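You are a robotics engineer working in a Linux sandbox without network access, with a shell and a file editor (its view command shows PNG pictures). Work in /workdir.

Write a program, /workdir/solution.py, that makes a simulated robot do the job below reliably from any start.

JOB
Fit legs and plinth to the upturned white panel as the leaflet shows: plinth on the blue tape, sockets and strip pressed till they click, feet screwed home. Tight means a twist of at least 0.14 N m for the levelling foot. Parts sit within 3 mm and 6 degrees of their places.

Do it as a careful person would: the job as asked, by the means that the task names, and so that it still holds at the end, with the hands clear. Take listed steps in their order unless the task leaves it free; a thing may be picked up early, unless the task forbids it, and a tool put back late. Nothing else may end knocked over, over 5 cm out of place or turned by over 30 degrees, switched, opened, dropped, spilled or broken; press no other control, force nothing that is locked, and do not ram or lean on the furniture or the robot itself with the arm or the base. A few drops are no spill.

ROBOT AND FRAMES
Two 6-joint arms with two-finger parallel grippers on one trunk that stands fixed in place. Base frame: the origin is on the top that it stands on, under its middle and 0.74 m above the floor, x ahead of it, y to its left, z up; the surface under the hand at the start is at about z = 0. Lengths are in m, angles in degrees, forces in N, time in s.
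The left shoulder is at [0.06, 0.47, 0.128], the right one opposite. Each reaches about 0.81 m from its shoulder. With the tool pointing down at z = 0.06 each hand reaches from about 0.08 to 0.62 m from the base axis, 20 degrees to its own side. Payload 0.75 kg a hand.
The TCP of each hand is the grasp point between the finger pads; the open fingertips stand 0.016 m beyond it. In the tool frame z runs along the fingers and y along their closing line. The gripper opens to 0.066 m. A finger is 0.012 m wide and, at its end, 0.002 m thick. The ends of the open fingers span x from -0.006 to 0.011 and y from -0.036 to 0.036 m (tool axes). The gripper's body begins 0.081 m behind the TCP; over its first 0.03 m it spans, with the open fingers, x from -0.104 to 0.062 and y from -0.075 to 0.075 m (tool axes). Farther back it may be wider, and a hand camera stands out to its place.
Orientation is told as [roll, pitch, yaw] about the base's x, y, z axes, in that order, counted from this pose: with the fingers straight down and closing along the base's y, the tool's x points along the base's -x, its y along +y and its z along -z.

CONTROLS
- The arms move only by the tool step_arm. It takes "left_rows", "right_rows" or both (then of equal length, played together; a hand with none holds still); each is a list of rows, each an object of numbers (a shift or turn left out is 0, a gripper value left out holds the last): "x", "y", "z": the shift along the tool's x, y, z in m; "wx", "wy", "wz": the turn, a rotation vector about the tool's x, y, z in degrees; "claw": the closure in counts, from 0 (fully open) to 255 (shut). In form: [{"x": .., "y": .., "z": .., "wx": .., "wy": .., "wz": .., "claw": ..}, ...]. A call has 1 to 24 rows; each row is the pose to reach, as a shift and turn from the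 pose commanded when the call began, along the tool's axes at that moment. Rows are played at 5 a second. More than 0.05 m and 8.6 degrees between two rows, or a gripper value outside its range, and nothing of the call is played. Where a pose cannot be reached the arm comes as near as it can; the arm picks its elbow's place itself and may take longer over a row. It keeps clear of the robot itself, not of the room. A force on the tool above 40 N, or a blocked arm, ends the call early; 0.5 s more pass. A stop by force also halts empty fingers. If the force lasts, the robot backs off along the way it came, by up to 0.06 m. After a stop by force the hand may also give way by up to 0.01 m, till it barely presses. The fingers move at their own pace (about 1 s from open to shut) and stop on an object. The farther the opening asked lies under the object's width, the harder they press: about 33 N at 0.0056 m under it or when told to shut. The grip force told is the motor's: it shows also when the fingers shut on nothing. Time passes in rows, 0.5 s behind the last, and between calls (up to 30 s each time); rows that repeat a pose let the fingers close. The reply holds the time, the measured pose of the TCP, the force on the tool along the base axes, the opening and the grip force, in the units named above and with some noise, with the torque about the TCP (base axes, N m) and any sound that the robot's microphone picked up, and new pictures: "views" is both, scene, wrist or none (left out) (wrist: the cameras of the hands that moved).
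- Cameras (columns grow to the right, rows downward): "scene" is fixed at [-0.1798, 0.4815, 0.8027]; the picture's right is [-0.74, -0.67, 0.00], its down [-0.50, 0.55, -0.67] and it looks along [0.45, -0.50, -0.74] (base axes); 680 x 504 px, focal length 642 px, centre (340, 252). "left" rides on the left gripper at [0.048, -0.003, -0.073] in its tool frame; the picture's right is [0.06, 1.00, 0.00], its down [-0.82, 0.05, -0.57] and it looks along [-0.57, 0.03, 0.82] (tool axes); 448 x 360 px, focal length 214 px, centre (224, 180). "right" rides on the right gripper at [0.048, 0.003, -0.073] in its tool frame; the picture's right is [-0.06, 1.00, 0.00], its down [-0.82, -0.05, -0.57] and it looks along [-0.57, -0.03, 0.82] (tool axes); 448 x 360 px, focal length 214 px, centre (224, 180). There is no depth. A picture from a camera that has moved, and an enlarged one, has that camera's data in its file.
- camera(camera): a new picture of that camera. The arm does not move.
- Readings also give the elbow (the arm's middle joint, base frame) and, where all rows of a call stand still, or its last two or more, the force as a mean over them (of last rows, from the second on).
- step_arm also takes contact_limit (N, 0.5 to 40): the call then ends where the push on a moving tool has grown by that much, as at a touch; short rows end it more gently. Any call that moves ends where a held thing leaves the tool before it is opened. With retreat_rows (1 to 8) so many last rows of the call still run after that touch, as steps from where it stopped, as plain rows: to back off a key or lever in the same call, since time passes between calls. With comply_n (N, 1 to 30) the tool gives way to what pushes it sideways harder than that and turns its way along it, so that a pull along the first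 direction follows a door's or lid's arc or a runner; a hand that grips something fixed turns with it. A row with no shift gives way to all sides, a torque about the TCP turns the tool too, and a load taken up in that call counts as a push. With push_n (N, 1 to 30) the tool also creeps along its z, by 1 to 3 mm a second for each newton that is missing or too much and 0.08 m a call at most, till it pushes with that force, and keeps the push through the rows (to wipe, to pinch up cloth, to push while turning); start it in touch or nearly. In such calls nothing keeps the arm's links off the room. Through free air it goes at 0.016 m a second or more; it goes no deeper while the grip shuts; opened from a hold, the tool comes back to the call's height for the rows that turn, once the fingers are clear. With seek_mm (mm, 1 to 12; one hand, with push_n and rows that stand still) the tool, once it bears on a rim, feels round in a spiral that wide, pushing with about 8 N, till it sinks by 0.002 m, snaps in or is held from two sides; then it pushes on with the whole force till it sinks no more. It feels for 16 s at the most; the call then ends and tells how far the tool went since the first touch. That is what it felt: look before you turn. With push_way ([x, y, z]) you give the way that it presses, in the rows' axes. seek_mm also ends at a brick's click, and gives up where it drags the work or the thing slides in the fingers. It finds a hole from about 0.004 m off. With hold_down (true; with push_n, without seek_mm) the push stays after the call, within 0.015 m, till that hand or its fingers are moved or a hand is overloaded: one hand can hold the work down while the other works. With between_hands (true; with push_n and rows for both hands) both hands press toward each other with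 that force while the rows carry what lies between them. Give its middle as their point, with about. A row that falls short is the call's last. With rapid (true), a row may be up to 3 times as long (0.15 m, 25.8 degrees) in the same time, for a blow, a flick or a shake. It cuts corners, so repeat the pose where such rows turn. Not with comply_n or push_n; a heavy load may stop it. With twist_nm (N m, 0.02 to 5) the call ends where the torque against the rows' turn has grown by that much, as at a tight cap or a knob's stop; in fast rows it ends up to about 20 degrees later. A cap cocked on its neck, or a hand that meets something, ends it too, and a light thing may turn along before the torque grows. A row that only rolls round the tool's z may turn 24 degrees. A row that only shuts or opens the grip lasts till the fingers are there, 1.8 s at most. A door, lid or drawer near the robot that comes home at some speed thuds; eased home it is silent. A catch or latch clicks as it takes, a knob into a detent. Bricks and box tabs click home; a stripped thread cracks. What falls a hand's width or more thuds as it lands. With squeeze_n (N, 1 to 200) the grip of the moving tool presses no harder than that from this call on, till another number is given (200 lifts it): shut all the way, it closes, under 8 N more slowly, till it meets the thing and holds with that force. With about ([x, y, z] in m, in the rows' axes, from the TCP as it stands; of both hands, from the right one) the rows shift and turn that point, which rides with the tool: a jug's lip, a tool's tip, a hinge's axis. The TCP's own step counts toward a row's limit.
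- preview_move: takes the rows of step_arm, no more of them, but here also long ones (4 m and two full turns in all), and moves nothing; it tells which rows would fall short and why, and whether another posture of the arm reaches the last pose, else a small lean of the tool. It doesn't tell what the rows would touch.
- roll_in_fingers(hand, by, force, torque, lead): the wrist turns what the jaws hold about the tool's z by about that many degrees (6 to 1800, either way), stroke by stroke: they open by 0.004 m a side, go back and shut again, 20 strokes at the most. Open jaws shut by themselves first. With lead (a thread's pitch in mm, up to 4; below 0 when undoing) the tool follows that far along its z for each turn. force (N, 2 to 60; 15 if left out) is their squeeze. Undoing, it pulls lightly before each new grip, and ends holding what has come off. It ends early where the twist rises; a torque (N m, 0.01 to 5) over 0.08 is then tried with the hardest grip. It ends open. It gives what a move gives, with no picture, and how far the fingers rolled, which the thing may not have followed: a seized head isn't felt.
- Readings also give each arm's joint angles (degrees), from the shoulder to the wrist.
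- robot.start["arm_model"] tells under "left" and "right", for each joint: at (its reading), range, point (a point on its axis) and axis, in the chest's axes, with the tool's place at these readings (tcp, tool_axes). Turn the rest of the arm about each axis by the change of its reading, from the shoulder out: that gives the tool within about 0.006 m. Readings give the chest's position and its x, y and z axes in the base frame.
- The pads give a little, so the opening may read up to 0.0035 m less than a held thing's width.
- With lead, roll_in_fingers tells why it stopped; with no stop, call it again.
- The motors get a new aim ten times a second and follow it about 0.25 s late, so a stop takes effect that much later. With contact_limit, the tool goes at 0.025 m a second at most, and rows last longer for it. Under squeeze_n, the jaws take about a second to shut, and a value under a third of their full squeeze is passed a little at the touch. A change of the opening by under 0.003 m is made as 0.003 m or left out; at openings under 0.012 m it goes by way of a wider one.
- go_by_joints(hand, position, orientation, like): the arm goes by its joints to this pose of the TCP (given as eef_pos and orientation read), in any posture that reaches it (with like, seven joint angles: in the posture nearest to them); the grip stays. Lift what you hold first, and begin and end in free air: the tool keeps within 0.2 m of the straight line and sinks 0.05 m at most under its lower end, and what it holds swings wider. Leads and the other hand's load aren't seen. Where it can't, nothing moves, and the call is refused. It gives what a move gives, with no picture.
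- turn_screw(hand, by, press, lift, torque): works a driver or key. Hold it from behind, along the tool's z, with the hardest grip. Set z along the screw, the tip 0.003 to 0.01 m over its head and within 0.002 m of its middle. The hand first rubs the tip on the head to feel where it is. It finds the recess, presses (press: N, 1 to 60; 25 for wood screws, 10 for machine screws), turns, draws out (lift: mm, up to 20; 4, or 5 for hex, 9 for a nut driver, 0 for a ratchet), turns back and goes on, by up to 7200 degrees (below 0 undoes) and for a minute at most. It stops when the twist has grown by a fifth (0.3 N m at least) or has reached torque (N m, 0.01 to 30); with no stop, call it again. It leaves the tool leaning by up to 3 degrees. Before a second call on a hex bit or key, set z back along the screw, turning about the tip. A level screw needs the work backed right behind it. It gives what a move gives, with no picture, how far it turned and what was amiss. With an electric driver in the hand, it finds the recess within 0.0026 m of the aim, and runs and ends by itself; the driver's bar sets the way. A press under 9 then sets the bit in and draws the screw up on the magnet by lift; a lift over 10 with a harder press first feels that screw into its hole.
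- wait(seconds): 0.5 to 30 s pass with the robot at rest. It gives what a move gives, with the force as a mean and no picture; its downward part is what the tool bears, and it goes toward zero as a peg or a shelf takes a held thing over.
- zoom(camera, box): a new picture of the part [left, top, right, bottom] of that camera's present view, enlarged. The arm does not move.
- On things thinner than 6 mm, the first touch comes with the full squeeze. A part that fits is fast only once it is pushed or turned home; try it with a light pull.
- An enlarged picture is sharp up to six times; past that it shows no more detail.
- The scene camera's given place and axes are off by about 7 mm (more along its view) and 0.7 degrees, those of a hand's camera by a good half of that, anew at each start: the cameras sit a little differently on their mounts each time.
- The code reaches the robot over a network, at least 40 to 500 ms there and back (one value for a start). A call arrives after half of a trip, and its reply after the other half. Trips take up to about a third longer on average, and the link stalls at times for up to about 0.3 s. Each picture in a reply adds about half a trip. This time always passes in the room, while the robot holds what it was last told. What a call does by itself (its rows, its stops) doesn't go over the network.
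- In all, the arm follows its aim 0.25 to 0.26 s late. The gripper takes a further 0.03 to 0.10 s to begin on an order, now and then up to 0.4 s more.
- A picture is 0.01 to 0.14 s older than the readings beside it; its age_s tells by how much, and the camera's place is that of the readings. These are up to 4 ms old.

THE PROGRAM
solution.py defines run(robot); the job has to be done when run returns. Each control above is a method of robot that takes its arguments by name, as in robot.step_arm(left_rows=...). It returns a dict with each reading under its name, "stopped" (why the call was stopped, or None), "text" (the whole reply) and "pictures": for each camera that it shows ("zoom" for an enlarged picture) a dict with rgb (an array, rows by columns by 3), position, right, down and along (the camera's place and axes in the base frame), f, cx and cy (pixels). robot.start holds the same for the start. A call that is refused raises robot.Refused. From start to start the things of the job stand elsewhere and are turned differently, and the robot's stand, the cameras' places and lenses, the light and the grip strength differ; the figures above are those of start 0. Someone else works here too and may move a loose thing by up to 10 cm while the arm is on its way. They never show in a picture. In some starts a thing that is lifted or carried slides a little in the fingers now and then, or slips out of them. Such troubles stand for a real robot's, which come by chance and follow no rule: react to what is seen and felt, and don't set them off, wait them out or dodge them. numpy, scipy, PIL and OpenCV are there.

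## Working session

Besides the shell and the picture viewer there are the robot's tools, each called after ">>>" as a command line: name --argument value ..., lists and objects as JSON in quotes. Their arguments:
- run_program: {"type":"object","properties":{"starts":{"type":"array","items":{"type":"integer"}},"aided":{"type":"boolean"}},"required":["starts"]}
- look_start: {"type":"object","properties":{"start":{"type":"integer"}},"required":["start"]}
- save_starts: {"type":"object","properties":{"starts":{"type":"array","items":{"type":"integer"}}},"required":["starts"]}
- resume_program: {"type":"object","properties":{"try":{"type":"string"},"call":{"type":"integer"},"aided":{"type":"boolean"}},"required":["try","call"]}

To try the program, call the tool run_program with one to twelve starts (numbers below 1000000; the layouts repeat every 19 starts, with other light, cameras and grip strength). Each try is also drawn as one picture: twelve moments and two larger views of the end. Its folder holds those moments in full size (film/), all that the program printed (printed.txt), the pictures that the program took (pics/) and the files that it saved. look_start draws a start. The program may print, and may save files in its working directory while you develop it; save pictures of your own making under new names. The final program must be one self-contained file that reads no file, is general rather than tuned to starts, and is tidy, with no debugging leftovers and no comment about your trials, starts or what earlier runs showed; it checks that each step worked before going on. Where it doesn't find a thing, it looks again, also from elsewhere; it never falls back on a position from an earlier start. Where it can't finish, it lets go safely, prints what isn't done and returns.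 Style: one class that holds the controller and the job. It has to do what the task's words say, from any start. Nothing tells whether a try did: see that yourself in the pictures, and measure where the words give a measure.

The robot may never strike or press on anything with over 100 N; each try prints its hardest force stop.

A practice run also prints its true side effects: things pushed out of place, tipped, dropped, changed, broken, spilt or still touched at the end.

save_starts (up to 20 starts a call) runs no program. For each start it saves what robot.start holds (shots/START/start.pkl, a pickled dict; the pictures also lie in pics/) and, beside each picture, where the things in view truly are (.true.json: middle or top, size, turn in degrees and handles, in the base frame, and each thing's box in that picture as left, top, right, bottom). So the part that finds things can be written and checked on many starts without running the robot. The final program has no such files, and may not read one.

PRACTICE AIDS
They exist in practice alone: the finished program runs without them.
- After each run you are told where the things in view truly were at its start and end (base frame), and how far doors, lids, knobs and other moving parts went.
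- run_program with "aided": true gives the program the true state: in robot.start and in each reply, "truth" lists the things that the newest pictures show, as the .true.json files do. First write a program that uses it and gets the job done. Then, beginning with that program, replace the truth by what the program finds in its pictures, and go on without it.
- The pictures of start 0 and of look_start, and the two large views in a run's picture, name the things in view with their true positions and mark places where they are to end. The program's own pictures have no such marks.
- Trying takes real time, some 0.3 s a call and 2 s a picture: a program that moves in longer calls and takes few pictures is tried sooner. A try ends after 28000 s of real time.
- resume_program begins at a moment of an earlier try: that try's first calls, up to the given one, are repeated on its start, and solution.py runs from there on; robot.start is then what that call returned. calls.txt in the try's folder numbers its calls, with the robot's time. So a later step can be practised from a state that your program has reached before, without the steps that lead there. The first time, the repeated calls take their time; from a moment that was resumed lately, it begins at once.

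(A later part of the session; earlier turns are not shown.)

```bash
cd /workdir && cat src/a_geo.py src/b_parts.py src/d_arm.py src/d_hand.py src/e_class.py src/f_0move.py
```

```text
"""Builds the legged unit floor: sockets, legs, collars, feet, plinth, grille and strip.

Every part is a small solid model whose edges are fitted to the hand cameras' pictures.
Poses are 4 x 4 matrices in metres; the models are drawn in millimetres.
"""
from itertools import combinations, islice, product
from types import SimpleNamespace as Record

import cv2
import numpy as np
from scipy.optimize import least_squares
from scipy.spatial import ConvexHull
from scipy.spatial.transform import Rotation

MM = 1e-3
DEG = np.pi / 180
UP = np.array([0.0, 0.0, 1.0])


# ---------------------------------------------------------------- poses

def rot(axis, angle):
    """Rotation matrices about the coordinate axis 0, 1 or 2."""
    angle = np.asarray(angle, float)
    i, j = (axis + 1) % 3, (axis + 2) % 3
    R = np.zeros(angle.shape + (3, 3))
    R[..., axis, axis] = 1
    R[..., i, i] = R[..., j, j] = np.cos(angle)
    R[..., j, i], R[..., i, j] = np.sin(angle), -np.sin(angle)
    return R


def pose(position=(0, 0, 0), R=np.eye(3)):
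    position = np.asarray(position, float)
    T = np.zeros(np.broadcast_shapes(position.shape[:-1], R.shape[:-2]) + (4, 4))
    T[..., :3, :3], T[..., :3, 3], T[..., 3, 3] = R, position, 1
    return T


def inv(T):
    R = np.swapaxes(T[..., :3, :3], -1, -2)
    return pose(-(R @ T[..., :3, 3:])[..., 0], R)


def apply(T, points):
    return points @ np.swapaxes(T[..., :3, :3], -1, -2) + T[..., None, :3, 3]


def bump(T, step):
    """T moved by a shift and a rotation vector in its own axes."""
    return T @ pose(step[:3], Rotation.from_rotvec(step[3:]).as_matrix())


def diff(A, B):
    """The step that bumps A into B."""
    D = inv(A) @ B
    return np.r_[D[:3, 3], Rotation.from_matrix(D[:3, :3]).as_rotvec()]


def lifted(T, height):
    return pose(height * UP) @ T


def backed(T, distance):
    """A tool pose drawn back along its fingers."""
    return T @ pose(-distance * UP)


def upright(T):
    """T with only its turn about the vertical kept."""
    return pose(T[:3, 3], rot(2, np.arctan2(T[1, 0], T[0, 0])))


def spread(shift, turn):
    """Standard deviations of a pose, from millimetres and degrees."""
    return np.r_[np.ones(3) * shift * MM, np.ones(3) * turn * DEG]


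def moved_spread(T, sigma):
    """The covariance in a frame, from standard deviations in another that lies at T in it."""
    R = T[:3, :3]
    lever = np.block([[R, np.cross(T[:3, 3], R.T).T], [0 * R, R]]) * sigma
    return lever @ lever.T


def unit(v):
    return v / np.maximum(np.linalg.norm(v, axis=-1, keepdims=True), 1e-12)


# ---------------------------------------------------------------- solids

def box(xs, ys, zs):
    return np.array(list(product(xs, ys, zs)), float)


def lathe(profile, centre=(0, 0), sides=16):
    """A round block from (radius, height) pairs."""
    angles = np.arange(sides) * 2 * np.pi / sides
    return np.array([(centre[0] + r * np.cos(a), centre[1] + r * np.sin(a), z)
                     for a in angles for r, z in profile])


def frame(profile):
    """The four mitred walls of a square tube, from (half width, height) pairs."""
    wall = np.array([(side * r, r, z) for r, z in profile for side in (-1, 1)], float)
    return [wall @ rot(2, k * np.pi / 2) for k in range(4)]


def stroke(a, b, step, normal=UP, depth=0.0, smooth=False, rounding=0.0):
    """Edge samples from a to b: point, tangent, outward normal, depth under the skin, smooth, radius."""
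    a, b = np.array(a, float), np.array(b, float)
    count = min(int(np.ceil(np.linalg.norm(b - a) / step)), 40)
    return [np.r_[(a + (b - a) * (i + 0.5) / count) * MM, unit(b - a), normal, depth * MM, smooth, rounding * MM]
            for i in range(count)]


def circle(centre, radius, z, depth=0.0, sides=12):
    corners = lathe([(radius / np.cos(np.pi / sides), z)], centre, sides)
    return [sample for a, b in zip(corners, np.roll(corners, 1, axis=0))
            for sample in stroke(a, b, 99, depth=depth)]


def solid(blocks, marks=(), step=2.5, rounding=0.0):
    """A union of convex blocks, with the edges of its surface and the marks drawn on it.

    rounding is the radius of the square outer edges, for all blocks or for each.
    """
    hulls = [ConvexHull(block) for block in blocks]
    planes = [np.unique(hull.equations.round(6), axis=0) * [1, 1, 1, MM] for hull in hulls]
    edges = []
    for hull, radius in zip(hulls, np.broadcast_to(rounding, len(hulls))):
        for i, j in ((i, j) for i, row in enumerate(hull.neighbors) for j in row if i < j):
            first, second = hull.equations[[i, j], :3]
            if first @ second < 0.999:
                a, b = hull.points[np.intersect1d(hull.simplices[i], hull.simplices[j])]
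                outer = abs(first @ second) < 0.1 and (first + second)[:2] @ (a + b)[:2] > 0
                edges += stroke(a, b, step, unit(first + second), 0, first @ second > 0.85, radius * outer)
    edges = np.array(edges)
    across = np.cross(edges[:, 3:6], edges[:, 6:9])
    buried = 0
    for angle in (np.arange(32) + 0.37) * np.pi / 16:
        probes = edges[:, :3] + 0.2 * MM * (np.cos(angle) * edges[:, 6:9] + np.sin(angle) * across)
        buried = buried + np.any([(probes @ P[:, :3].T + P[:, 3]).max(1) < 0 for P in planes], 0)
    edges = edges[(buried != 16) & (buried != 32)]
    edges = edges[np.unique(edges[:, :3].round(4), axis=0, return_index=True)[1]]
    corners = np.vstack(blocks) * MM
    return Record(blocks=[block * MM for block in blocks], planes=planes, corners=corners,
                  edges=np.vstack([edges, *marks]), middle=(corners.min(0) + corners.max(0)) / 2,
                  radius=np.linalg.norm(np.ptp(corners, axis=0)) / 2)


def union(placed):
    """One solid from pairs of a solid and its pose."""
    edges = [np.c_[apply(T, shape.edges[:, :3]), shape.edges[:, 3:6] @ T[:3, :3].T,
                   shape.edges[:, 6:9] @ T[:3, :3].T, shape.edges[:, 9:]] for shape, T in placed]
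    return Record(edges=np.vstack(edges), planes=[P @ inv(T) for shape, T in placed for P in shape.planes])


def hidden(shape, T, eye, points, margin=0.0):
    """Which points the shape at pose T hides from the eye."""
    to_shape = inv(T)
    eye = apply(to_shape, eye[None])[0]
    rays = apply(to_shape, points) - eye
    result = np.zeros(len(points), bool)
    for P in shape.planes:
        slope = rays @ P[:, :3].T
        cut = (margin - P[:, :3] @ eye - P[:, 3]) / np.where(slope == 0, 1e-12, slope)
        result |= np.where(slope < 0, cut, 0).max(1) < np.where(slope >= 0, cut, 1).min(1).clip(max=1)
    return result


def top_height(shape, T, spots, margin=0.0):
    """Height of the shape's upper side over spots (x, y); -inf beside it."""
    top = np.full(spots.shape[:-1], -np.inf)
    for P in shape.planes:
        P = P @ inv(T)
        rise = np.where(np.abs(P[:, 2]) < 1e-6, 1e-6, P[:, 2])
        z = (margin - P[:, 3] - spots @ P[:, :2].T) / rise
        high, low = z[..., rise > 0].min(-1), z[..., rise < 0].max(-1)
        top = np.maximum(top, np.where(high >= low, high, -np.inf))
    return top


# ---------------------------------------------------------------- the parts and the hand

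PANEL_TOP, TRAY_TOP = 18 * MM, 22 * MM
CORNERS = [(x, y) for y in (-70, 70) for x in (-90, 90)]


def panel_shape():
    """Origin on the middle of the top; the tape runs along x at -y."""
    holes = [circle((x + dx, y), 5, 0) for x, y in CORNERS for dx in (-16, 16)]
    return solid([box((-132, 132), (-120, 120), (-18, 0))],
                 holes + [stroke((-125, -101.1, 0), (125, -101.1, 0), 8)], step=7, rounding=0.5)


def socket_shape():
    pegs = [lathe([(3.3, -10), (4.6, -8.5), (4.6, 0)], (x, 0), 12) for x in (-16, 16)]
    walls = frame([(17.9, 7), (17.9, 28), (13.9, 28), (12.4, 26.4), (12.4, 7)])
    return solid([box((-26.9, 26.9), (-18.9, 18.9), (0, 7))] + walls + pegs, rounding=1.7)


def leg_shape():
    return solid([box((-11.9, 11.9), (-11.9, 11.9), (0, 75))],
                 [circle((0, 0), 7.75, 75), circle((0, 0), 6.3, 73.5, depth=1.5)], rounding=1.3)


def collar_shape():
    """The tongue points to -y."""
    head = np.vstack([box((-10, 10), (-31, -28), (0, 14)), box((-6.5, 6.5), (-31, -28), (18,))])
    return solid(frame(list(product((12.5, 17.9), (0, 18)))) + [box((-4, 4), (-28, -17.9), (0, 15)), head],
                 rounding=[2] * 4 + [0.5] * 2)


def foot_shape():
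    """Origin under the head, where the stem begins."""
    return solid([lathe([(19.5, 0), (20.9, 1.5), (20.9, 12.5), (19.5, 14)], sides=24),
                  lathe([(4.8, -16), (6, -14.5), (6, 0)], sides=12)], step=3)


def plinth_shape():
    """The runners are on the +y face."""
    blocks = [box((-132, 132), (-8, 8), (0, 42))]
    for end in (-1, 1):
        blocks.append(box((50 * end, 132 * end), (-8, 8), (42, 88)))
        for side in (-1, 1):
            outer, inner, lip = (90 * end + side * r for r in (14, 11, 5))
            blocks += [box((outer, inner), (8, 15.5), (22, 58)), box((inner, lip), (12.8, 15.5), (25, 55))]
    return solid(blocks, step=4, rounding=0.6)


def grille_shape():
    flanges = [box((45, 56), (8.6, 10.6), (0, 36)) * (end, side, 1)
               for end in (-1, 1) for side in (-1, 1)]
    return solid([box((-49.2, 49.2), (-8.6, 8.6), (0, 45))] + flanges, step=3, rounding=0.45)


def strip_shape():
    """A channel that opens downward, with a fin on its back."""
    walls = [box((-132, 132), (8.5 * side, 10.4 * side), (0, 7)) for side in (-1, 1)]
    return solid(walls + [box((-132, 132), (-10.4, 10.4), (7, 10.3)),
                          box((-132, 132), (-1.4, 1.4), (10.3, 14.5))], step=1.5, rounding=0.3)


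def kind_of_part(name, shape, tone, count, order, tilts, sunk=None, bore=None):
    """Adds to a shape how it looks, how many there are, its symmetry and how it can lie.

    tilts are (axis, degrees) of the ways it lies on a flat top; sunk is how deep (mm) it
    stands upright in the tray's holes.
    """
    turns = [rot(axis, angle * DEG) for axis, angle in tilts]
    shape.rests = [pose(-np.r_[R[:2] @ shape.middle, (shape.corners @ R[2]).min()], R) for R in turns]
    if sunk is not None:
        shape.rests.append(lifted(shape.rests[0], -sunk * MM))
    shape.name, shape.tone, shape.count, shape.bore = name, tone, count, bore
    shape.lever = 0.002 if order > 4 else 0.7 * shape.corners[:, 0].max()
    shape.symmetries = pose(R=rot(2, np.arange(order) * 2 * np.pi / order))
    return shape


def make_part(kind, T, merit=0.0):
    """A thing in the room; slot tells where it sits on the panel once it is fitted."""
    return Record(kind=kind, T=T, merit=merit, slot=None)


def finger_blocks(width):
    """The wedge and the heel of each finger, in tool axes, at an opening in metres."""
    wedge = np.vstack([box((-1.7, 8.3), (0, 1), (16,)), box((-25, 21), (6.7, 26.5), (-45,))])
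    heel = box((-28, 31), (7, 30), (-58, -48))
    return [(block + (0, width / MM / 2, 0)) * (1, side, 1) * MM
            for block in (wedge, heel) for side in (-1, 1)]


def finger_outline(width):
    """The fingers' edges that the hand camera sees against the background."""
    y = width / MM / 2 - 0.2
    lines = [((-1.7, y, 16), (-16.9, y + 4.4, -24)), ((8.3, y + 0.9, 16), (14.6, y + 13.5, -14)),
             ((-1.7, y, 16), (8.3, y, 16))]
    edges = [stroke(*(np.array(line) * (1, side, 1)), 2, normal) for side in (-1, 1)
             for line, normal in zip(lines, ((0, -side, 0), (1, 0, 0), (0, -side, 0)))]
    return Record(edges=np.vstack(edges), planes=[])


PANEL = panel_shape()
RIM = np.array([(x * (132 + d), y * (110 + d) + 9, 0) for d in (-40, -6, 6) for t in np.linspace(-0.95, 0.95, 10)
                for x, y in ((t, 1), (t, -1), (1, t), (-1, t))]) * MM
RIM_WHITE = np.repeat([0.5, 1, -1], len(RIM) // 3)
SOCKET = kind_of_part("socket", socket_shape(), "black", 4, 2,
                      [(0, 0), (0, 33), (0, 93), (0, 180), (1, 52), (1, 114)], sunk=10)
LEG = kind_of_part("leg", leg_shape(), "grey", 4, 4, [(0, 0), (0, 90), (0, 180)], bore=75 * MM * UP)
COLLAR = kind_of_part("collar", collar_shape(), "red", 2, 1,
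                      [(0, 0), (0, 180), (0, -90), (1, 90), (1, -90)])
FOOT = kind_of_part("foot", foot_shape(), "black", 4, 24, [(0, 0), (0, 46), (0, 90), (0, 180)], sunk=16)
PLINTH = kind_of_part("plinth", plinth_shape(), "green", 1, 1, [(0, 0), (0, 90), (0, -90), (0, 180)])
GRILLE = kind_of_part("grille", grille_shape(), "grey", 1, 2, [(0, 0), (0, 90), (0, 180)])
STRIP = kind_of_part("strip", strip_shape(), "grey", 1, 2, [(0, 0), (0, 90), (0, 144)], sunk=-11.5)
KINDS = (PLINTH, STRIP, GRILLE, COLLAR, LEG, SOCKET, FOOT)


def make_slots(kind, places, depth, play, slack, hosts=(None,) * 4, clicks=False, rise=0):
    """Where parts of a kind end on the panel.

    depth is how far (mm) they travel from the first touch, play how far off (mm) they may be
    then, slack how loosely they sit at the end, and a host the slot of the part that they go on.
    They come straight down from at least rise (mm).
    """
    return [Record(kind=kind, place=pose(np.array(place) * MM), depth=depth * MM, play=play * MM,
                   slack=np.diag(slack ** 2), host=host, clicks=clicks, rise=max(rise, depth + 12) * MM)
            for place, host in zip(places, hosts)]


SOCKETS = make_slots(SOCKET, [(x, y, 0) for x, y in CORNERS], 10, 1.5, spread(0.3, 0.3), clicks=True)
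LEGS = make_slots(LEG, [(x, y, 8) for x, y in CORNERS], 20, 1.5, spread(0.3, 0.8))
COLLARS = make_slots(COLLAR, [(x, y, 28) for x, y in CORNERS[:2]], 55, 0.6, spread(0.5, 1), LEGS)
FEET = make_slots(FOOT, [(x, y, 83) for x, y in CORNERS], 16, 1.5, spread(0.7, 0.8), LEGS)
PLINTHS = make_slots(PLINTH, [(0, -110, 0)], 46, 2, spread((0.7, 0.7, 0.3), (0.8, 0.1, 0.4)), rise=102)
GRILLES = make_slots(GRILLE, [(0, -110, 42)], 46, 0.6, spread(0.8, 0.6), PLINTHS)
STRIPS = make_slots(STRIP, [(0, -110, 81)], 7, 0.6, spread(0.8, 0.4), PLINTHS, clicks=True)
THREAD, PITCH, FREE_TURNS, TWIST = 9 * MM, 3 * MM, 2.96, 0.3
TRIALS = [(0, 0), (0, 0), (0, 1), (0, -1), (1, 0), (-1, 0), (1, 1), (-1, -1), (-1, 1), (1, -1), (0, 2), (0, -2)]
STEPS = (SOCKETS, LEGS, COLLARS, FEET, PLINTHS, GRILLES, STRIPS)


# ---------------------------------------------------------------- arms

JOINTS = [0, 1, 3, 4, 5, 6]
FLIP = np.diag([-1.0, 1.0, -1.0])
FLANGE = rot(1, np.pi / 2)
STIFFNESS = np.array([43, 250, 227, 10, 37, 13])


def make_arm(start, name):
    """Link lengths of an arm from its given model; the left arm's joints are mirrored."""
    model = start["arm_model"][name]
    points, at = np.array(model["point"]), np.radians(model["at"])
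    mirror, upper = model["axis"][0][2], points[3] - points[1]
    return Record(
        name=name, side=np.sign(points[1, 1]), signs=np.array([mirror, 1, 1, mirror, 1, mirror]),
        shoulder=points[1] + start["chest position"][2] * UP, upper=np.linalg.norm(upper),
        bend=np.arctan2(upper @ rot(2, mirror * at[0])[:, 0], upper[2]) - at[1],
        fore=np.linalg.norm(points[5] - points[3]), hand=np.linalg.norm(model["tcp"] - points[5]),
< truncated lines 342-452 >
...axis, float))
            across = np.array([1.0, 0, 0]) if axis[2] else np.cross(closing, -UP)
            R = np.c_[across, closing, np.cross(across, closing)] @ rot(1, angle * DEG)
            T = pose(np.array(point) * MM, R) @ pose(-pinch)
            points = apply(T, HAND + HAND_SLIDE * (width + 8) * MM)
            if all((points @ P[:, :3].T + P[:, 3]).max(1).min() > 1.5 * MM for P in kind.planes):
                grasps.append((T, width * MM, cost))
    kind.grasps, kind.widths, kind.grasp_costs = (np.array(column) for column in zip(*grasps))
    kind.skin = skin(kind.corners, 12 * MM)


X, Y = (1, 0, 0), (0, 1, 0)
add_grasps(SOCKET, [((0, 0, 18), X, 36, 0), ((0, 0, 18), Y, 36, 0.5)])
add_grasps(LEG, [((0, 0, z), axis, 24, cost) for axis in (X, Y) for z, cost in ((60, 0), (38, 1.5), (15, 1))])
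add_grasps(COLLAR, [((0, 0, 11), X, 36, 0)])
add_grasps(FOOT, [((0, 0, 11), rot(2, yaw * DEG)[0], 42, 0) for yaw in range(0, 180, 30)], 9 * MM * UP)
add_grasps(PLINTH, [((0, 0, 26), Y, 16, 0)] + [((x, 0, 72), Y, 16, 6) for x in (-62, 62)])
add_grasps(GRILLE, [((0, 0, 36), Y, 17, 0), ((0, 0, 9), Y, 17, 2)])
add_grasps(STRIP, [((0, 0, 9), Y, 21, 0)])


def height_maps(things):
    """The room's height over each cell, grown by each of the margins."""
    heights = np.zeros(MAP_SHAPE, np.float32)
    for thing in things:
        corners = (apply(thing.T, thing.kind.corners)[:, :2] - MAP_LOW) / MAP_CELL
        low, high = np.clip([corners.min(0), corners.max(0) + 2], 0, MAP_SHAPE).astype(int)
        patch = np.s_[low[0]:high[0], low[1]:high[1]]
        spots = np.moveaxis(np.mgrid[patch], 0, -1) * MAP_CELL + MAP_LOW
        heights[patch] = np.maximum(heights[patch], top_height(thing.kind, thing.T, spots))
    sizes = [2 * int(np.ceil(margin * MM / MAP_CELL)) + 1 for margin in MARGINS]
    return np.array([cv2.dilate(heights, cv2.getStructuringElement(cv2.MORPH_ELLIPSE, (size, size)))
                     + margin * MM for size, margin in zip(sizes, MARGINS)])


def headroom(heights, points):
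    """How far points lie above a height map."""
    i, j = np.moveaxis(np.rint((points[..., :2] - MAP_LOW) / MAP_CELL).astype(int), -1, 0)
    return points[..., 2] - heights[i.clip(0, MAP_SHAPE[0] - 1), j.clip(0, MAP_SHAPE[1] - 1)]


def strain(arm, q, margin=4):
    """A cost for postures near a limit or near full stretch; inf within the margin (degrees) of them."""
    room = np.minimum(q - arm.limits[:, 0], arm.limits[:, 1] - q).min(-1) / DEG
    bent = (q[..., 2] - arm.bend) / DEG
    cost = (0.3 * (q[..., 5] / np.pi) ** 2 + 0.3 * (q[..., 3] / (45 * DEG)) ** 2
            + np.maximum(0, 1 - room / 15) + 2 * np.maximum(0, 1 - bent / 35) ** 2)
    return np.where((room > margin) & (bent > 3 * margin), cost, np.inf)


def grasp_costs(arm, kind, poses, lift, maps):
    """How awkward each grasp is on a part at each pose, from which it has to rise by lift."""
    tools = poses[:, None] @ kind.grasps
    lean = np.arccos(np.clip(-tools[..., 2, 2], -1, 1)) / DEG
    costs = np.full(lean.shape, np.inf)
    i, j = np.nonzero(lean < 56)
    tools = tools[i, j]
    cost = (lean[i, j] / 22) ** 2 + (tools[:, 2, 1] / 0.3) ** 2 + np.max(
        [strain(arm, joints_for(arm, T)) for T in (tools, lifted(tools, lift), backed(tools, 40 * MM))], 0)
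    for k in np.array_split(np.flatnonzero(np.isfinite(cost)), len(i) // 2000 + 1):
        points = apply(tools[k], HAND + HAND_SLIDE * (kind.widths[j[k]] + PLAY)[:, None, None])
        upper = points[:, HAND[:, 2] < -20 * MM]
        blocked = (headroom(maps[0], points).min(1) < 0) | (headroom(maps[1], upper).min(1) < 0)
        tight = (1.0 * (headroom(maps[2], upper).min(1) < 0) + 0.4 * (headroom(maps[3], upper).min(1) < 0)
                 + 0.7 * (headroom(maps[1], points).min(1) < -6 * MM))
        costs[i[k], j[k]] = np.where(blocked, np.inf, cost[k] + tight)
    return costs + kind.grasp_costs / 2


class Assembler:
    """The controller of both arms, and the job."""

    def __init__(self, robot):
        self.robot = robot
        self.arms = {name: make_arm(robot.start, name) for name in ("left", "right")}
        self.read(robot.start)
        for name, arm in self.arms.items():
            picture = robot.start["pictures"][name]
            axes = Rotation.from_matrix(np.c_[picture["right"], picture["down"], picture["along"]])
            camera = pose(picture["position"], axes.as_matrix())
            arm.given_mount = arm.mount = inv(forward(arm, arm.q)) @ camera
        self.panel, self.furniture, self.parts, self.bare_spots = None, [], [], None
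        self.reply, self.clicked, self.unsure, self.surveys, self.setbacks = robot.start, False, True, 0, 0

    def read(self, reply):
        """Takes each arm's joint angles from a reply, sharpened by its tool pose."""
        weights = np.array([8, 8, 8, 1, 1, 1.0])
        for name, arm in self.arms.items():
            q = np.radians(reply[name + "_joint angles"])[JOINTS] * arm.signs
            turn = Rotation.from_euler("xyz", reply[name + "_orientation"], degrees=True)
            T, J = forward(arm, q), jacobian(arm, q) * weights[:, None]
            miss = np.r_[reply[name + "_eef_pos"] - T[:3, 3],
                         Rotation.from_matrix(turn.as_matrix() @ FLIP @ T[:3, :3].T).as_rotvec()]
            arm.q = q + np.linalg.solve(J.T @ J + np.eye(6), J.T @ (weights * miss))
            arm.width, arm.force = reply[name + "_grip_width"], np.array(reply[name + "_contact_force"])

    def call(self, control, **arguments):
        """Uses a control, and returns why it was stopped, if it was."""
        self.reply = getattr(self.robot, control)(**arguments)
        if "left_eef_pos" in self.reply:
            self.read(self.reply)
        self.clicked |= any(sound in line for line in self.reply["text"].splitlines()
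                            if line.startswith("heard") for sound in ("snap", "click"))
        return self.reply.get("stopped")

    # ------------------------------------------------------------ moving

    def jump(self, arm, q):
        """Goes to joint angles outright, after which the pose that rows count from is known."""
        arm.aim = q - friction(arm, q)[0]
        T = forward(arm, arm.aim)
        angles = Rotation.from_matrix(T[:3, :3] @ FLIP).as_euler("xyz", degrees=True)
        self.call("go_by_joints", hand=arm.name, position=T[:3, 3].tolist(), orientation=angles.tolist(),
                  like=np.insert(arm.aim * arm.signs / DEG, 2, 0).tolist())

    def play(self, arm, aims, opening=None, **options):
        """Plays joint aims as rows, halving the steps that are too long for one."""
        claw = {} if opening is None else {"claw": 255 * float(np.clip(1 - opening / FULL_OPENING, 0, 1))}
        aims = list(aims)
        while aims:
            start, last, rows = forward(arm, arm.aim), np.zeros(6), []
            while aims and len(rows) < 24 and np.linalg.norm(last[3:]) < 150:
                row = (diff(start, forward(arm, aims[0])) / [1, 1, 1, DEG, DEG, DEG]).round(7)
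                turn = 8.4 if row[:5].any() or last[:5].any() else 23
                if np.linalg.norm((row - last)[:3]) > 0.048 or np.linalg.norm((row - last)[3:]) > turn:
                    aims.insert(0, (arm.aim + aims[0]) / 2)
                else:
                    arm.aim, last = aims.pop(0), row
                    rows.append(dict(zip(("x", "y", "z", "wx", "wy", "wz"), row.tolist()), **claw))
            stop = self.call("step_arm", **{arm.name + "_rows": rows}, **options)
            if stop:
                self.jump(arm, arm.q)
            if arm.load and arm.width < arm.grip - 4 * MM:
                self.forget(arm.load)
                part, arm.load = arm.load, None
                raise RuntimeError("the %s slipped out of the fingers" % part.kind.name)
            if stop:
                return stop
        return None

    def follow(self, arm, path, opening=None, **options):
        """Moves through joint angles, leading each joint by its friction, and then lets it rest."""
        path = np.array(path)
        sag, band = friction(arm, path)
        lead = band * np.clip(np.diff(np.vstack([arm.q, path]), axis=0) * len(path) / (0.2 * DEG), -1, 1)
        aims = path - sag + lead
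        return self.play(arm, [*aims, aims[-1], aims[-1] - lead[-1]], opening, **options)

    def tool(self, arm):
        return tool_at(arm, arm.q)

    def glide(self, arm, goal, opening=None, pace=12 * MM, **options):
        """Moves the tool in a straight line, slowing toward its end."""
        start = self.tool(arm)
        step = diff(start, goal)
        count = int(max(np.linalg.norm(step[:3]) / pace, np.linalg.norm(step[3:]) / (6 * DEG)) * 1.5) + 1
        shares = 1 - np.linspace(1, 0, count + 1)[1:] ** 1.5
        path = joints_for(arm, np.array([bump(start, share * step) for share in shares]))
        if not np.isfinite(path).all() or np.abs(np.diff(np.vstack([arm.q, path]), axis=0)).max() > 1:
            raise RuntimeError("a pose is out of the %s arm's reach" % arm.name)
        return self.follow(arm, path, opening, **options)

    def align(self, arm, goal, point, tolerance, reach=0.02, sinking=False):
        """Nudges the tool till a point on it, and things within reach of that, are on their goal.

        Every joint that moves scatters a little while the others stick, so as few as possible move.
        If sinking, the shoulder's turn that follows is reckoned in. Returns the miss that is left.
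        """
        weights = np.array([1, 1, 1 if sinking else 0.5, 0.04, 0.04, reach])
        free = [1] if sinking else []
        choices = [list(joints) for n in range(1, 5)
                   for joints in combinations(sorted(set(range(6)) - set(free)), n)]
        for attempt in range(9):
            now = self.tool(arm) @ pose(point)
            error = weights * np.kron(np.eye(2), now[:3, :3]).dot(diff(now, goal @ pose(point)))
            J = jacobian(arm, arm.q + arm.offset)
            J[:3] += np.cross(J[3:].T, now[:3, :3] @ point).T
            J *= weights[:, None]

            def outcome(joints):
                turns = np.linalg.lstsq(J[:, joints + free], error, rcond=None)[0]
                left = ((error - J[:, joints + free] @ turns) ** 2).sum()
                return left + ((J[:, joints] * 0.05 * DEG) ** 2).sum(), joints, turns[:len(joints)]

            miss = np.sqrt(outcome([])[0])
            if miss < tolerance * MM * (1 + 0.1 * attempt) or attempt == 8:
                return miss
            _, joints, turns = min(map(outcome, choices), key=lambda result: result[0])
            self.nudge(arm, joints, turns)

    def nudge(self, arm, joints, turns):
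        """Turns some joints a little, and learns from that how far they must be led."""
        start, (sag, band), way = arm.q, friction(arm, arm.q), (turns > 0).astype(int)
        rest = start - sag
        rest[joints] += turns
        push = rest.copy()
        push[joints] += np.sign(turns) * (band[joints] + arm.lead[way, joints])
        self.play(arm, [push, push, rest])
        gone = (arm.q - start)[joints] * np.sign(turns)
        arm.lead[way, joints] += np.clip(0.4 * (np.abs(turns) - gone), -0.1 * DEG, 0.1 * DEG)
        arm.lead[way, joints] += 0.04 * DEG * (gone < 0.03 * DEG)

    def sink(self, arm, distance):
        """Lowers the tool by the shoulder alone, on an arc from which it cannot stray."""
        start, (sag, band), shoulder = arm.q, friction(arm, arm.q), np.eye(6)[1]
        turn = -distance / jacobian(arm, start)[2, 1]
        aims = [start - sag + shoulder * (np.sign(turn) * (band + 0.2 * DEG) + share * turn)
                for share in np.r_[np.linspace(0, 1, 2 + int(min(abs(distance) / (2 * MM), 5))), 1, 1]]
        return self.play(arm, aims + [start - sag + shoulder * turn])

    def route(self, arm, goal, heights):
        """Joint angles along a way that clears a height map: up by the shoulder, across, and down again."""
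        if arm.load:
            points = np.vstack([HAND + HAND_SLIDE * arm.width, apply(inv(arm.grasp), arm.load.kind.skin)])
        else:
            points = HAND + HAND_SLIDE * FULL_OPENING

        def line(a, b):
            step = diff(forward(arm, a), forward(arm, b))
            count = max(np.linalg.norm(step[:3]) / 0.01, np.abs(b - a).max() / (2 * DEG))
            return np.linspace(a, b, int(count) + 2)

        def clear(a, b):
            return headroom(heights, apply(tool_at(arm, line(a, b)), points)).min() > 0

        def rises(q):
            raised = [q - np.eye(6)[1] * angle * DEG for angle in (0, 2, 4, 7, 10, 14, 19, 25)]
            return [up for up in raised if clear(up, up)]

        def length(way):
            return sum(np.abs((b - a) * [2, 4, 2, 1, 1, 0.7]).max() for a, b in zip(way, way[1:]))

        rng = np.random.default_rng(0)
        vias = [joints_for(arm, tool_pose(rng.uniform((0.15, -0.4, 0.18), (0.4, 0.4, 0.33)),
                                          rng.uniform(-180, 180))) for _ in range(80)]
        vias = [q for q in vias if np.isfinite(strain(arm, q))]
        ends = list(product(rises(arm.q), rises(goal)))
        ways = sorted(([arm.q, a, b, goal] for a, b in ends), key=length)
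        ways += sorted(([arm.q, a, via, b, goal] for a, b in ends[::3] for via in vias), key=length)[:300]
        for way in ways:
            if all(clear(a, b) for a, b in zip(way[1:-2], way[2:-1])):
                fine = np.vstack([line(a, b)[1:] for a, b in zip(way, way[1:]) if (a != b).any()])
                return [*fine[3:-4:4], *fine[-4::2][:2], goal]
        return None

    def travel(self, arm, goal, opening=None, above=0.0):
        """Takes a hand through free air to a tool pose, or as far above it as the shoulder lifts it.

        Where it can, it keeps higher than any part stands, since one may have been moved.
        """
        target, heights = joints_for(arm, goal), self.maps(arm.load)[3]
        if not np.isfinite(target).all():
            raise RuntimeError("a pose is out of the %s arm's reach" % arm.name)
        target[1] += above / jacobian(arm, target)[2, 1]
        path = self.route(arm, target, np.maximum(heights, 0.115)) or self.route(arm, target, heights)
        if not path:
            raise RuntimeError("the %s arm has no clear way" % arm.name)
        if self.follow(arm, path, opening):
            raise RuntimeError("the %s arm was stopped on its way" % arm.name)

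    def park(self, arm):
        """Takes a hand out of the other's way, high over its own side."""
        if not self.furniture:
            self.jump(arm, inverse(arm, rest_pose(arm)))
        elif np.linalg.norm(diff(self.tool(arm), rest_pose(arm))[:3]) > 0.03:
            self.travel(arm, rest_pose(arm))

    def maps(self, without=None):
        things = self.furniture + [part for part in self.parts if part is not without]
        return height_maps(things + [make_part(PANEL, self.panel)])
```

```bash
cd /workdir && cat src/d_arm.py && sed -n 1,50p src/d_hand.py && cat src/f_1cal.py src/f_2search.py
```

```text
# ---------------------------------------------------------------- arms

JOINTS = [0, 1, 3, 4, 5, 6]
FLIP = np.diag([-1.0, 1.0, -1.0])
FLANGE = rot(1, np.pi / 2)
STIFFNESS = np.array([43, 250, 227, 10, 37, 13])


def make_arm(start, name):
    """Link lengths of an arm from its given model; the left arm's joints are mirrored."""
    model = start["arm_model"][name]
    points, at = np.array(model["point"]), np.radians(model["at"])
    mirror, upper = model["axis"][0][2], points[3] - points[1]
    return Record(
        name=name, side=np.sign(points[1, 1]), signs=np.array([mirror, 1, 1, mirror, 1, mirror]),
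        shoulder=points[1] + start["chest position"][2] * UP, upper=np.linalg.norm(upper),
        bend=np.arctan2(upper @ rot(2, mirror * at[0])[:, 0], upper[2]) - at[1],
        fore=np.linalg.norm(points[5] - points[3]), hand=np.linalg.norm(model["tcp"] - points[5]),
        limits=np.radians(model["range"])[JOINTS], offset=np.zeros(6), base=np.eye(4),
        errors=np.zeros(18), lead=np.zeros((2, 6)), aim=None, load=None, grasp=None)


def forward(arm, q):
    """Tool poses for joint angles."""
    q = np.moveaxis(np.asarray(q), -1, 0)
    waist = rot(2, q[0])
    forearm = waist @ rot(1, q[1] + q[2] - np.pi / 2)
    R = forearm @ rot(0, q[3]) @ rot(1, q[4]) @ rot(0, q[5]) @ FLANGE
    return pose(arm.shoulder + arm.upper * (waist @ rot(1, q[1] + arm.bend))[..., 2]
                + arm.fore * forearm[..., 0] + arm.hand * R[..., 2], R)


def inverse(arm, T):
    """Joint angles, elbow up, for tool poses; NaN where they are out of reach."""
    wrist = T[..., :3, 3] - arm.hand * T[..., :3, 2] - arm.shoulder
    reach = np.linalg.norm(wrist, axis=-1)
    cosine = (reach ** 2 - arm.upper ** 2 - arm.fore ** 2) / (2 * arm.upper * arm.fore)
    elbow = np.arccos(np.where(np.abs(cosine) <= 1, cosine, np.nan))
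    q1, q3 = np.arctan2(wrist[..., 1], wrist[..., 0]), elbow + arm.bend
    q2 = (np.arccos(wrist[..., 2] / reach) - arm.bend
          - np.arctan2(arm.fore * np.sin(elbow), arm.upper + arm.fore * np.cos(elbow)))
    forearm = rot(2, q1) @ rot(1, q2 + q3 - np.pi / 2)
    W = np.swapaxes(forearm, -1, -2) @ T[..., :3, :3] @ FLANGE.T
    return np.stack([q1, q2, q3, np.arctan2(W[..., 1, 0], -W[..., 2, 0]),
                     np.arccos(np.clip(W[..., 0, 0], -1, 1)),
                     np.arctan2(W[..., 0, 1], W[..., 0, 2])], -1)


def tool_at(arm, q):
    """Where the tool truly is at these joint readings."""
    return arm.base @ forward(arm, q + arm.offset)


def joints_for(arm, T):
    """The joint readings at which the tool is truly at T."""
    return inverse(arm, inv(arm.base) @ T) - arm.offset


def jacobian(arm, q):
    """Tool shift and turn, in base axes, for each radian of each joint."""
    T, nudged = forward(arm, q), forward(arm, q + 1e-5 * np.eye(6))
    turns = Rotation.from_matrix(nudged[:, :3, :3] @ T[:3, :3].T).as_rotvec()
    return np.c_[nudged[:, :3, 3] - T[:3, 3], turns].T / 1e-5


def friction(arm, q):
    """How far each joint hangs past its aim, and the half width of its dead band."""
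    out = np.linalg.norm(forward(arm, q)[..., :2, 3] - arm.shoulder[:2], axis=-1)[..., None]
    sag = np.array([0, 0, 0.3, 0, 0.03, 0]) + out * [0, 2.8, 0, 0, 0, 0]
    band = np.array([0.18, 0.45, 0.4, 0.2, 0.33, 0.1]) + out * [0, 1.4, 0, 0, 0, 0]
    return sag * DEG, band * DEG


def tool_pose(position, yaw=0.0, pitch=0.0, roll=0.0):
    """A downward tool whose camera looks toward yaw, leaned forward and sideways (degrees)."""
    return pose(position, rot(2, yaw * DEG) @ rot(1, -pitch * DEG) @ rot(0, roll * DEG) @ FLIP)


def rest_pose(arm):
    return tool_pose((0.26, 0.47 * arm.side, 0.27))


SURVEY = [(0.17, 0.30, 0.27, 0, 0, 0), (0.35, 0.30, 0.27, 0, 0, 0), (0.34, 0.42, 0.28, -90, 0, 0),
          (0.33, 0.27, 0.28, -90, 0, 0), (0.30, 0.08, 0.24, -90, 0, 0), (0.28, 0.04, 0.22, 0, 0, 0),
          (0.29, 0.06, 0.16, -40, 20, 0), (0.30, 0.02, 0.17, 20, -10, -25), (0.36, 0.08, 0.17, 90, 0, 0),
          (0.34, 0.06, 0.17, 180, 0, 20), (0.24, 0.20, 0.24, 170, 0, 0), (0.33, 0.26, 0.28, 90, 0, 0),
          (0.34, 0.39, 0.30, 90, 0, 0)]


# ---------------------------------------------------------------- grasps and clearance

FULL_OPENING = 66 * MM
PLAY, LIFT = 12 * MM, 30 * MM
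DETOUR_COST, PATIENCE = 5, 12
PINCH = np.array([3.3, 0, 9]) * MM
MAP_LOW, MAP_CELL, MAP_SHAPE = np.array([-0.3, -0.9]), 2 * MM, (600, 900)
MARGINS = (1.2, 6, 12, 22)


def skin(block, step):
    """Points on a convex block's surface, about step apart."""
    hull, points = ConvexHull(block), []
    for corners in hull.points[hull.simplices]:
        n = int(np.ptp(corners, axis=0).max() / step) + 1
        points += [np.array([i, j, n - i - j]) @ corners / n for i in range(n + 1) for j in range(n + 1 - i)]
    points = np.array(points)
    return np.vstack([block, points[np.unique(np.rint(points / step), axis=0, return_index=True)[1]]])


def hand_points():
    """The shut hand's surface in tool axes, and which way each point goes as it opens."""
    tip = np.vstack([box((-1.7, 8.3), (0, 1.5), (16,)), box((-9.5, 12.5), (2, 10), (-4,))])
    fingers = np.vstack([skin(tip * MM, 5 * MM)] + [skin(block, 14 * MM) for block in finger_blocks(0)[1::2]])
    body = [box((-22, 22), (-40, 40), (-78, -56)), box((-24, 24), (-78, 78), (-95, -72)),
            box((40, 66), (-22, 22), (-110, -75)), box((-113, -24), (-30, 30), (-135, -105))]
    body = np.vstack([skin(block * MM, 18 * MM) for block in body])
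    return (np.vstack([fingers, fingers * [1, -1, 1], body]),
            np.repeat([0.5, -0.5, 0], [len(fingers), len(fingers), len(body)])[:, None] * [0, 1, 0])


HAND, HAND_SLIDE = hand_points()


def add_grasps(kind, holds, pinch=PINCH):
    """Tool poses in the part's frame, all round each hold: (pinch point, closing axis, width, cost)."""
    grasps = []
    for point, axis, width, cost in holds:
        for side, angle in product((1, -1), np.arange(0, 360, 7.5)):
            closing = side * unit(np.array(axis, float))
            across = np.array([1.0, 0, 0]) if axis[2] else np.cross(closing, -UP)
            R = np.c_[across, closing, np.cross(across, closing)] @ rot(1, angle * DEG)
            T = pose(np.array(point) * MM, R) @ pose(-pinch)
            points = apply(T, HAND + HAND_SLIDE * (width + 8) * MM)
            if all((points @ P[:, :3].T + P[:, 3]).max(1).min() > 1.5 * MM for P in kind.planes):
                grasps.append((T, width * MM, cost))
    kind.grasps, kind.widths, kind.grasp_costs = (np.array(column) for column in zip(*grasps))
    kind.skin = skin(kind.corners, 12 * MM)

    # ------------------------------------------------------------ pictures and calibration

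    def make_view(self, arm, picture):
        axes = Rotation.from_matrix(np.c_[picture["right"], picture["down"], picture["along"]])
        camera = pose(picture["position"], axes.as_matrix())
        view = Record(arm=arm, q=inverse(arm, camera @ inv(arm.given_mount)), width=arm.width,
                      f=picture["f"], centre=np.array([picture["cx"], picture["cy"]]) - 0.5)
        develop(view, picture["rgb"])
        self.pose_view(view)
        view.clear = finger_mask(view)
        return view

    @staticmethod
    def pose_view(view):
        view.tool = tool_at(view.arm, view.q)
        view.T = view.tool @ view.arm.mount

    def find_fingers(self, arm, views):
        """Places the camera on the hand by the fingers, which are dark in all its pictures."""
        still = Record(**vars(views[0]))
        still.T, still.clear = arm.given_mount, np.ones_like(still.clear)
        still.light = np.percentile([view.light for view in views], 70, axis=0).astype(np.float32)
        outline, light = finger_outline(still.width), np.log(still.light.max(2) + 0.02) / 2
        points, normals = outline.edges[:, :3], outline.edges[:, 6:9]
        shifts = pose(np.array(list(product(np.arange(-15, 15.1, 1.25), repeat=3))) * MM)
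        outside, inside = (sample(light, project(still, apply(shifts, points + d * normals))[0])
                           for d in (1.2 * MM, -1.2 * MM))
        shift = shifts[np.clip(outside - inside, -0.6, 0.6).sum(1).argmax()]
        found = fit([still], outline, shift, spread(3, 0.3), (1.5, 1, 0.7))
        arm.mount = arm.seen_mount = inv(found.T) @ arm.given_mount
        for view in views:
            self.pose_view(view)
            view.clear = finger_mask(view)
        arm.colours = colour_scale(views)

    def find_panel(self, views):
        """The panel's rough pose, and its edges in each picture that shows it well."""
        poses = pose((0.32, 0, PANEL_TOP)) @ planar_steps(0.15, 0.015, range(0, 180, 8))
        rough = poses[sum(whiteness(view, poses) for view in views).argmax()]
        poses = rough @ planar_steps(0.045, 0.005, range(-10, 11, 2))
        turn = pose((0, 18 * MM, 0), rot(2, np.pi))
        sightings = ([], [])
        for view in views:
            scores = whiteness(view, poses)
            if scores.max() > 30:
                for found, T in zip(sightings, (poses[scores.argmax()], poses[scores.argmax()] @ turn)):
                    found.append((view, fit([view], PANEL, T, spread(10, 3), (8, 6, 4, 3, 2))))
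        best = int(np.argmax([sum(f.support * f.seen for _, f in found) for found in sightings]))
        return (rough, rough @ turn)[best], [find_edges(view, PANEL, found.T, 2 * MM, ())
                                            for view, found in sightings[best] if found.support > 0.5]

    def adjust(self, matches, blur):
        """Joint offsets, camera mounts, arm bases and the panel's pose that best explain the matched edges."""
        panel, arms = self.panel, list(self.arms.values())
        scale = np.r_[np.full(6, 2 * DEG), spread(0.7, 0.4), spread(3, 0.4)]

        def misses(x):
            self.panel = bump(panel, np.r_[x[:2] * MM, 0, 0, 0, x[2] * DEG])
            for arm, own in zip(arms, x[3:].reshape(2, -1) * scale):
                arm.errors, arm.offset, arm.mount = own, own[:6], bump(arm.seen_mount, own[6:12])
                arm.base = bump(pose(arm.shoulder), own[12:]) @ pose(-arm.shoulder)
            result = [x[3:]]
            for m in matches:
                self.pose_view(m.view)
                pixels = project(m.view, apply(self.panel, m.points))[0]
                miss = ((m.found - pixels) * m.across).sum(1) / blur
                result.append(0.3 * np.sign(miss) * np.sqrt(m.weight * np.log1p(miss ** 2)))
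            return np.concatenate(result)

        now = np.concatenate([np.zeros(3)] + [arm.errors / scale for arm in arms])
        misses(least_squares(misses, now, max_nfev=12).x)

    def calibrate(self, views):
        """Works out from the pictures of the panel where the hands truly are."""
        for arm in self.arms.values():
            arm.errors, arm.offset, arm.base = np.zeros(18), np.zeros(6), np.eye(4)
            self.find_fingers(arm, [view for view in views if view.arm is arm])
        self.panel, matches = self.find_panel(views)
        matches = [m for m in matches if m]
        if any(sum(m.view.arm is arm for m in matches) < 3 for arm in self.arms.values()):
            raise RuntimeError("the panel was not found")
        for blur in (8, 2):
            self.adjust(matches, blur)
        for reach in (3, 1.5):
            for view in views:
                self.pose_view(view)
            matches = [find_edges(view, PANEL, self.panel, reach * MM, ()) for view in views]
            self.adjust([m for m in matches if m], reach / 2)
        for view in views:
            self.pose_view(view)
        if fit(views, PANEL, self.panel, spread(1, 0.2), (1.5,)).support < 0.45:
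            raise RuntimeError("the pictures of the panel do not agree")

    # ------------------------------------------------------------ finding the parts

    def look(self, arm):
        """A new picture from a hand's camera."""
        self.call("camera", camera=arm.name)
        return self.make_view(arm, self.reply["pictures"][arm.name])

    def survey(self):
        """Pictures of the whole table from both hands, each time from other places."""
        scatter = min(self.surveys, 1) * np.array([0.02, 0.02, 0, 12, 0, 0])
        rng, views = np.random.default_rng(self.surveys), []
        self.surveys += 1
        for arm in self.arms.values():
            self.park(arm)
        for arm in self.arms.values():
            for x, y, z, yaw, pitch, roll in SURVEY + scatter * rng.uniform(-1, 1, np.shape(SURVEY)):
                goal = tool_pose((x, y * arm.side, z), yaw * arm.side, pitch, roll * arm.side)
                if not self.furniture and np.isfinite(strain(arm, inverse(arm, goal), 0)):
                    self.jump(arm, inverse(arm, goal))
                    self.call("wait", seconds=0.5)
                    views.append(self.look(arm))
                elif self.furniture and z > 0.2 and np.isfinite(strain(arm, joints_for(arm, goal))):
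                    self.travel(arm, goal, FULL_OPENING)
                    views.append(self.look(arm))
            self.park(arm)
        return views

    def find_room(self, grid):
        """Notes what stands on the table for good, and where the table is bare."""
        self.furniture = find_furniture(grid, self.panel) + self.robot_body()
        bare = cv2.erode(np.uint8(grid.votes["table"][0] > 0.2), np.ones((19, 19)))
        self.bare_spots = grid.cells[::5, ::5][bare[::5, ::5] > 0]

    def track_panel(self, views):
        """Finds the panel anew, which may have been pushed along the table."""
        def measure(T):
            others = [(part.kind, T @ inv(self.panel) @ part.T) for part in self.parts
                      if part.slot and part.kind is not SOCKET]
            return fit(views, self.assembly(), T, spread((5, 5, 0.5), (0.1, 0.1, 2)), (6, 4, 2.5, 1.5), others)

        poses = self.panel @ planar_steps(0.12, 0.008, range(-30, 31, 4))
        rough = poses[sum(whiteness(view, poses) for view in views).argmax()]
        found = max(measure(self.panel), measure(rough), key=lambda found: found.support)
        self.note("track", support=found.support, n=found.seen, off=diff(self.panel, found.T)) #DEV
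        if found.support < 0.4:
            raise RuntimeError("the panel was not found")
        self.shift_panel(found.T)

    def take_stock(self, slots):
        """Finds the panel and all loose parts, which may also be lying in one of the slots."""
        views = self.survey()
        if self.furniture:
            self.track_panel(views)
        else:
            self.calibrate(views)
        grid = gather(views)
        if not self.furniture:
            self.find_room(grid)
        hints = [part for part in self.parts if not part.slot]
        hints += [make_part(slot.kind, lifted(self.panel @ slot.place, THREAD * (slot.kind is FOOT))) for slot in slots]
        self.parts = [part for part in self.parts if part.slot]
        for kind in KINDS:
            self.search(views, grid, kind, [hint for hint in hints if hint.kind is kind])
        self.note("parts", n=len(self.parts), p=" ".join("%s %.2f" % (p.kind.name, p.merit) for p in self.parts if not p.slot)) #DEV

    def forget(self, part):
        self.parts = [other for other in self.parts if other is not part]

    def search(self, views, grid, kind, hints):
        """Adds the missing parts of a kind that the pictures show, at the hints or anywhere else."""
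        missing = kind.count - sum(part.kind is kind for part in self.parts)
        if missing == 0:
            return
        free, floor = grid.seen > 0.05, top_height(PANEL, self.panel, grid.cells).clip(0)
        for thing in self.furniture:
            if thing.kind.corners[:, 2].max() > 2 * TRAY_TOP:
                free &= np.isinf(top_height(thing.kind, thing.T, grid.cells, 12 * MM))
            else:
                floor = np.maximum(floor, top_height(thing.kind, thing.T, grid.cells))
        guesses = (make_part(kind, T) for T in propose(grid, kind, free, floor))
        guesses = (guess for guess in guesses if not any(overlap(guess, part) for part in self.parts))
        others = [(part.kind, part.T) for part in self.parts]
        found = [examine(views, kind, guess.T, others) for guess in [*hints, *islice(guesses, 10 + 6 * missing)]]
        for _ in range(missing):
            taken = [part for part in self.parts if part.kind is kind or not part.slot]
            found = sorted((part for part in found if not any(overlap(part, other) for other in taken)),
                           key=lambda part: -part.merit)
            rivals = [part for part in found if part is found[0] or overlap(part, found[0])][:3]
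            best = best_part(polish(views, part, others) for part in rivals)
            if best and best.merit > 0.45:
                self.parts.append(best)
            else:
                found = found[1:]

    def robot_body(self):
        """The trunk's pole and the arms' bases."""
        blocks = [lathe([(62, 0), (62, 600)], (20, 0), 8)]
        blocks += [lathe([(105, 0), (105, 20), (70, 170)], arm.shoulder[:2] / MM, 8)
                   for arm in self.arms.values()]
        return [make_part(solid([block], step=999), np.eye(4)) for block in blocks]
```

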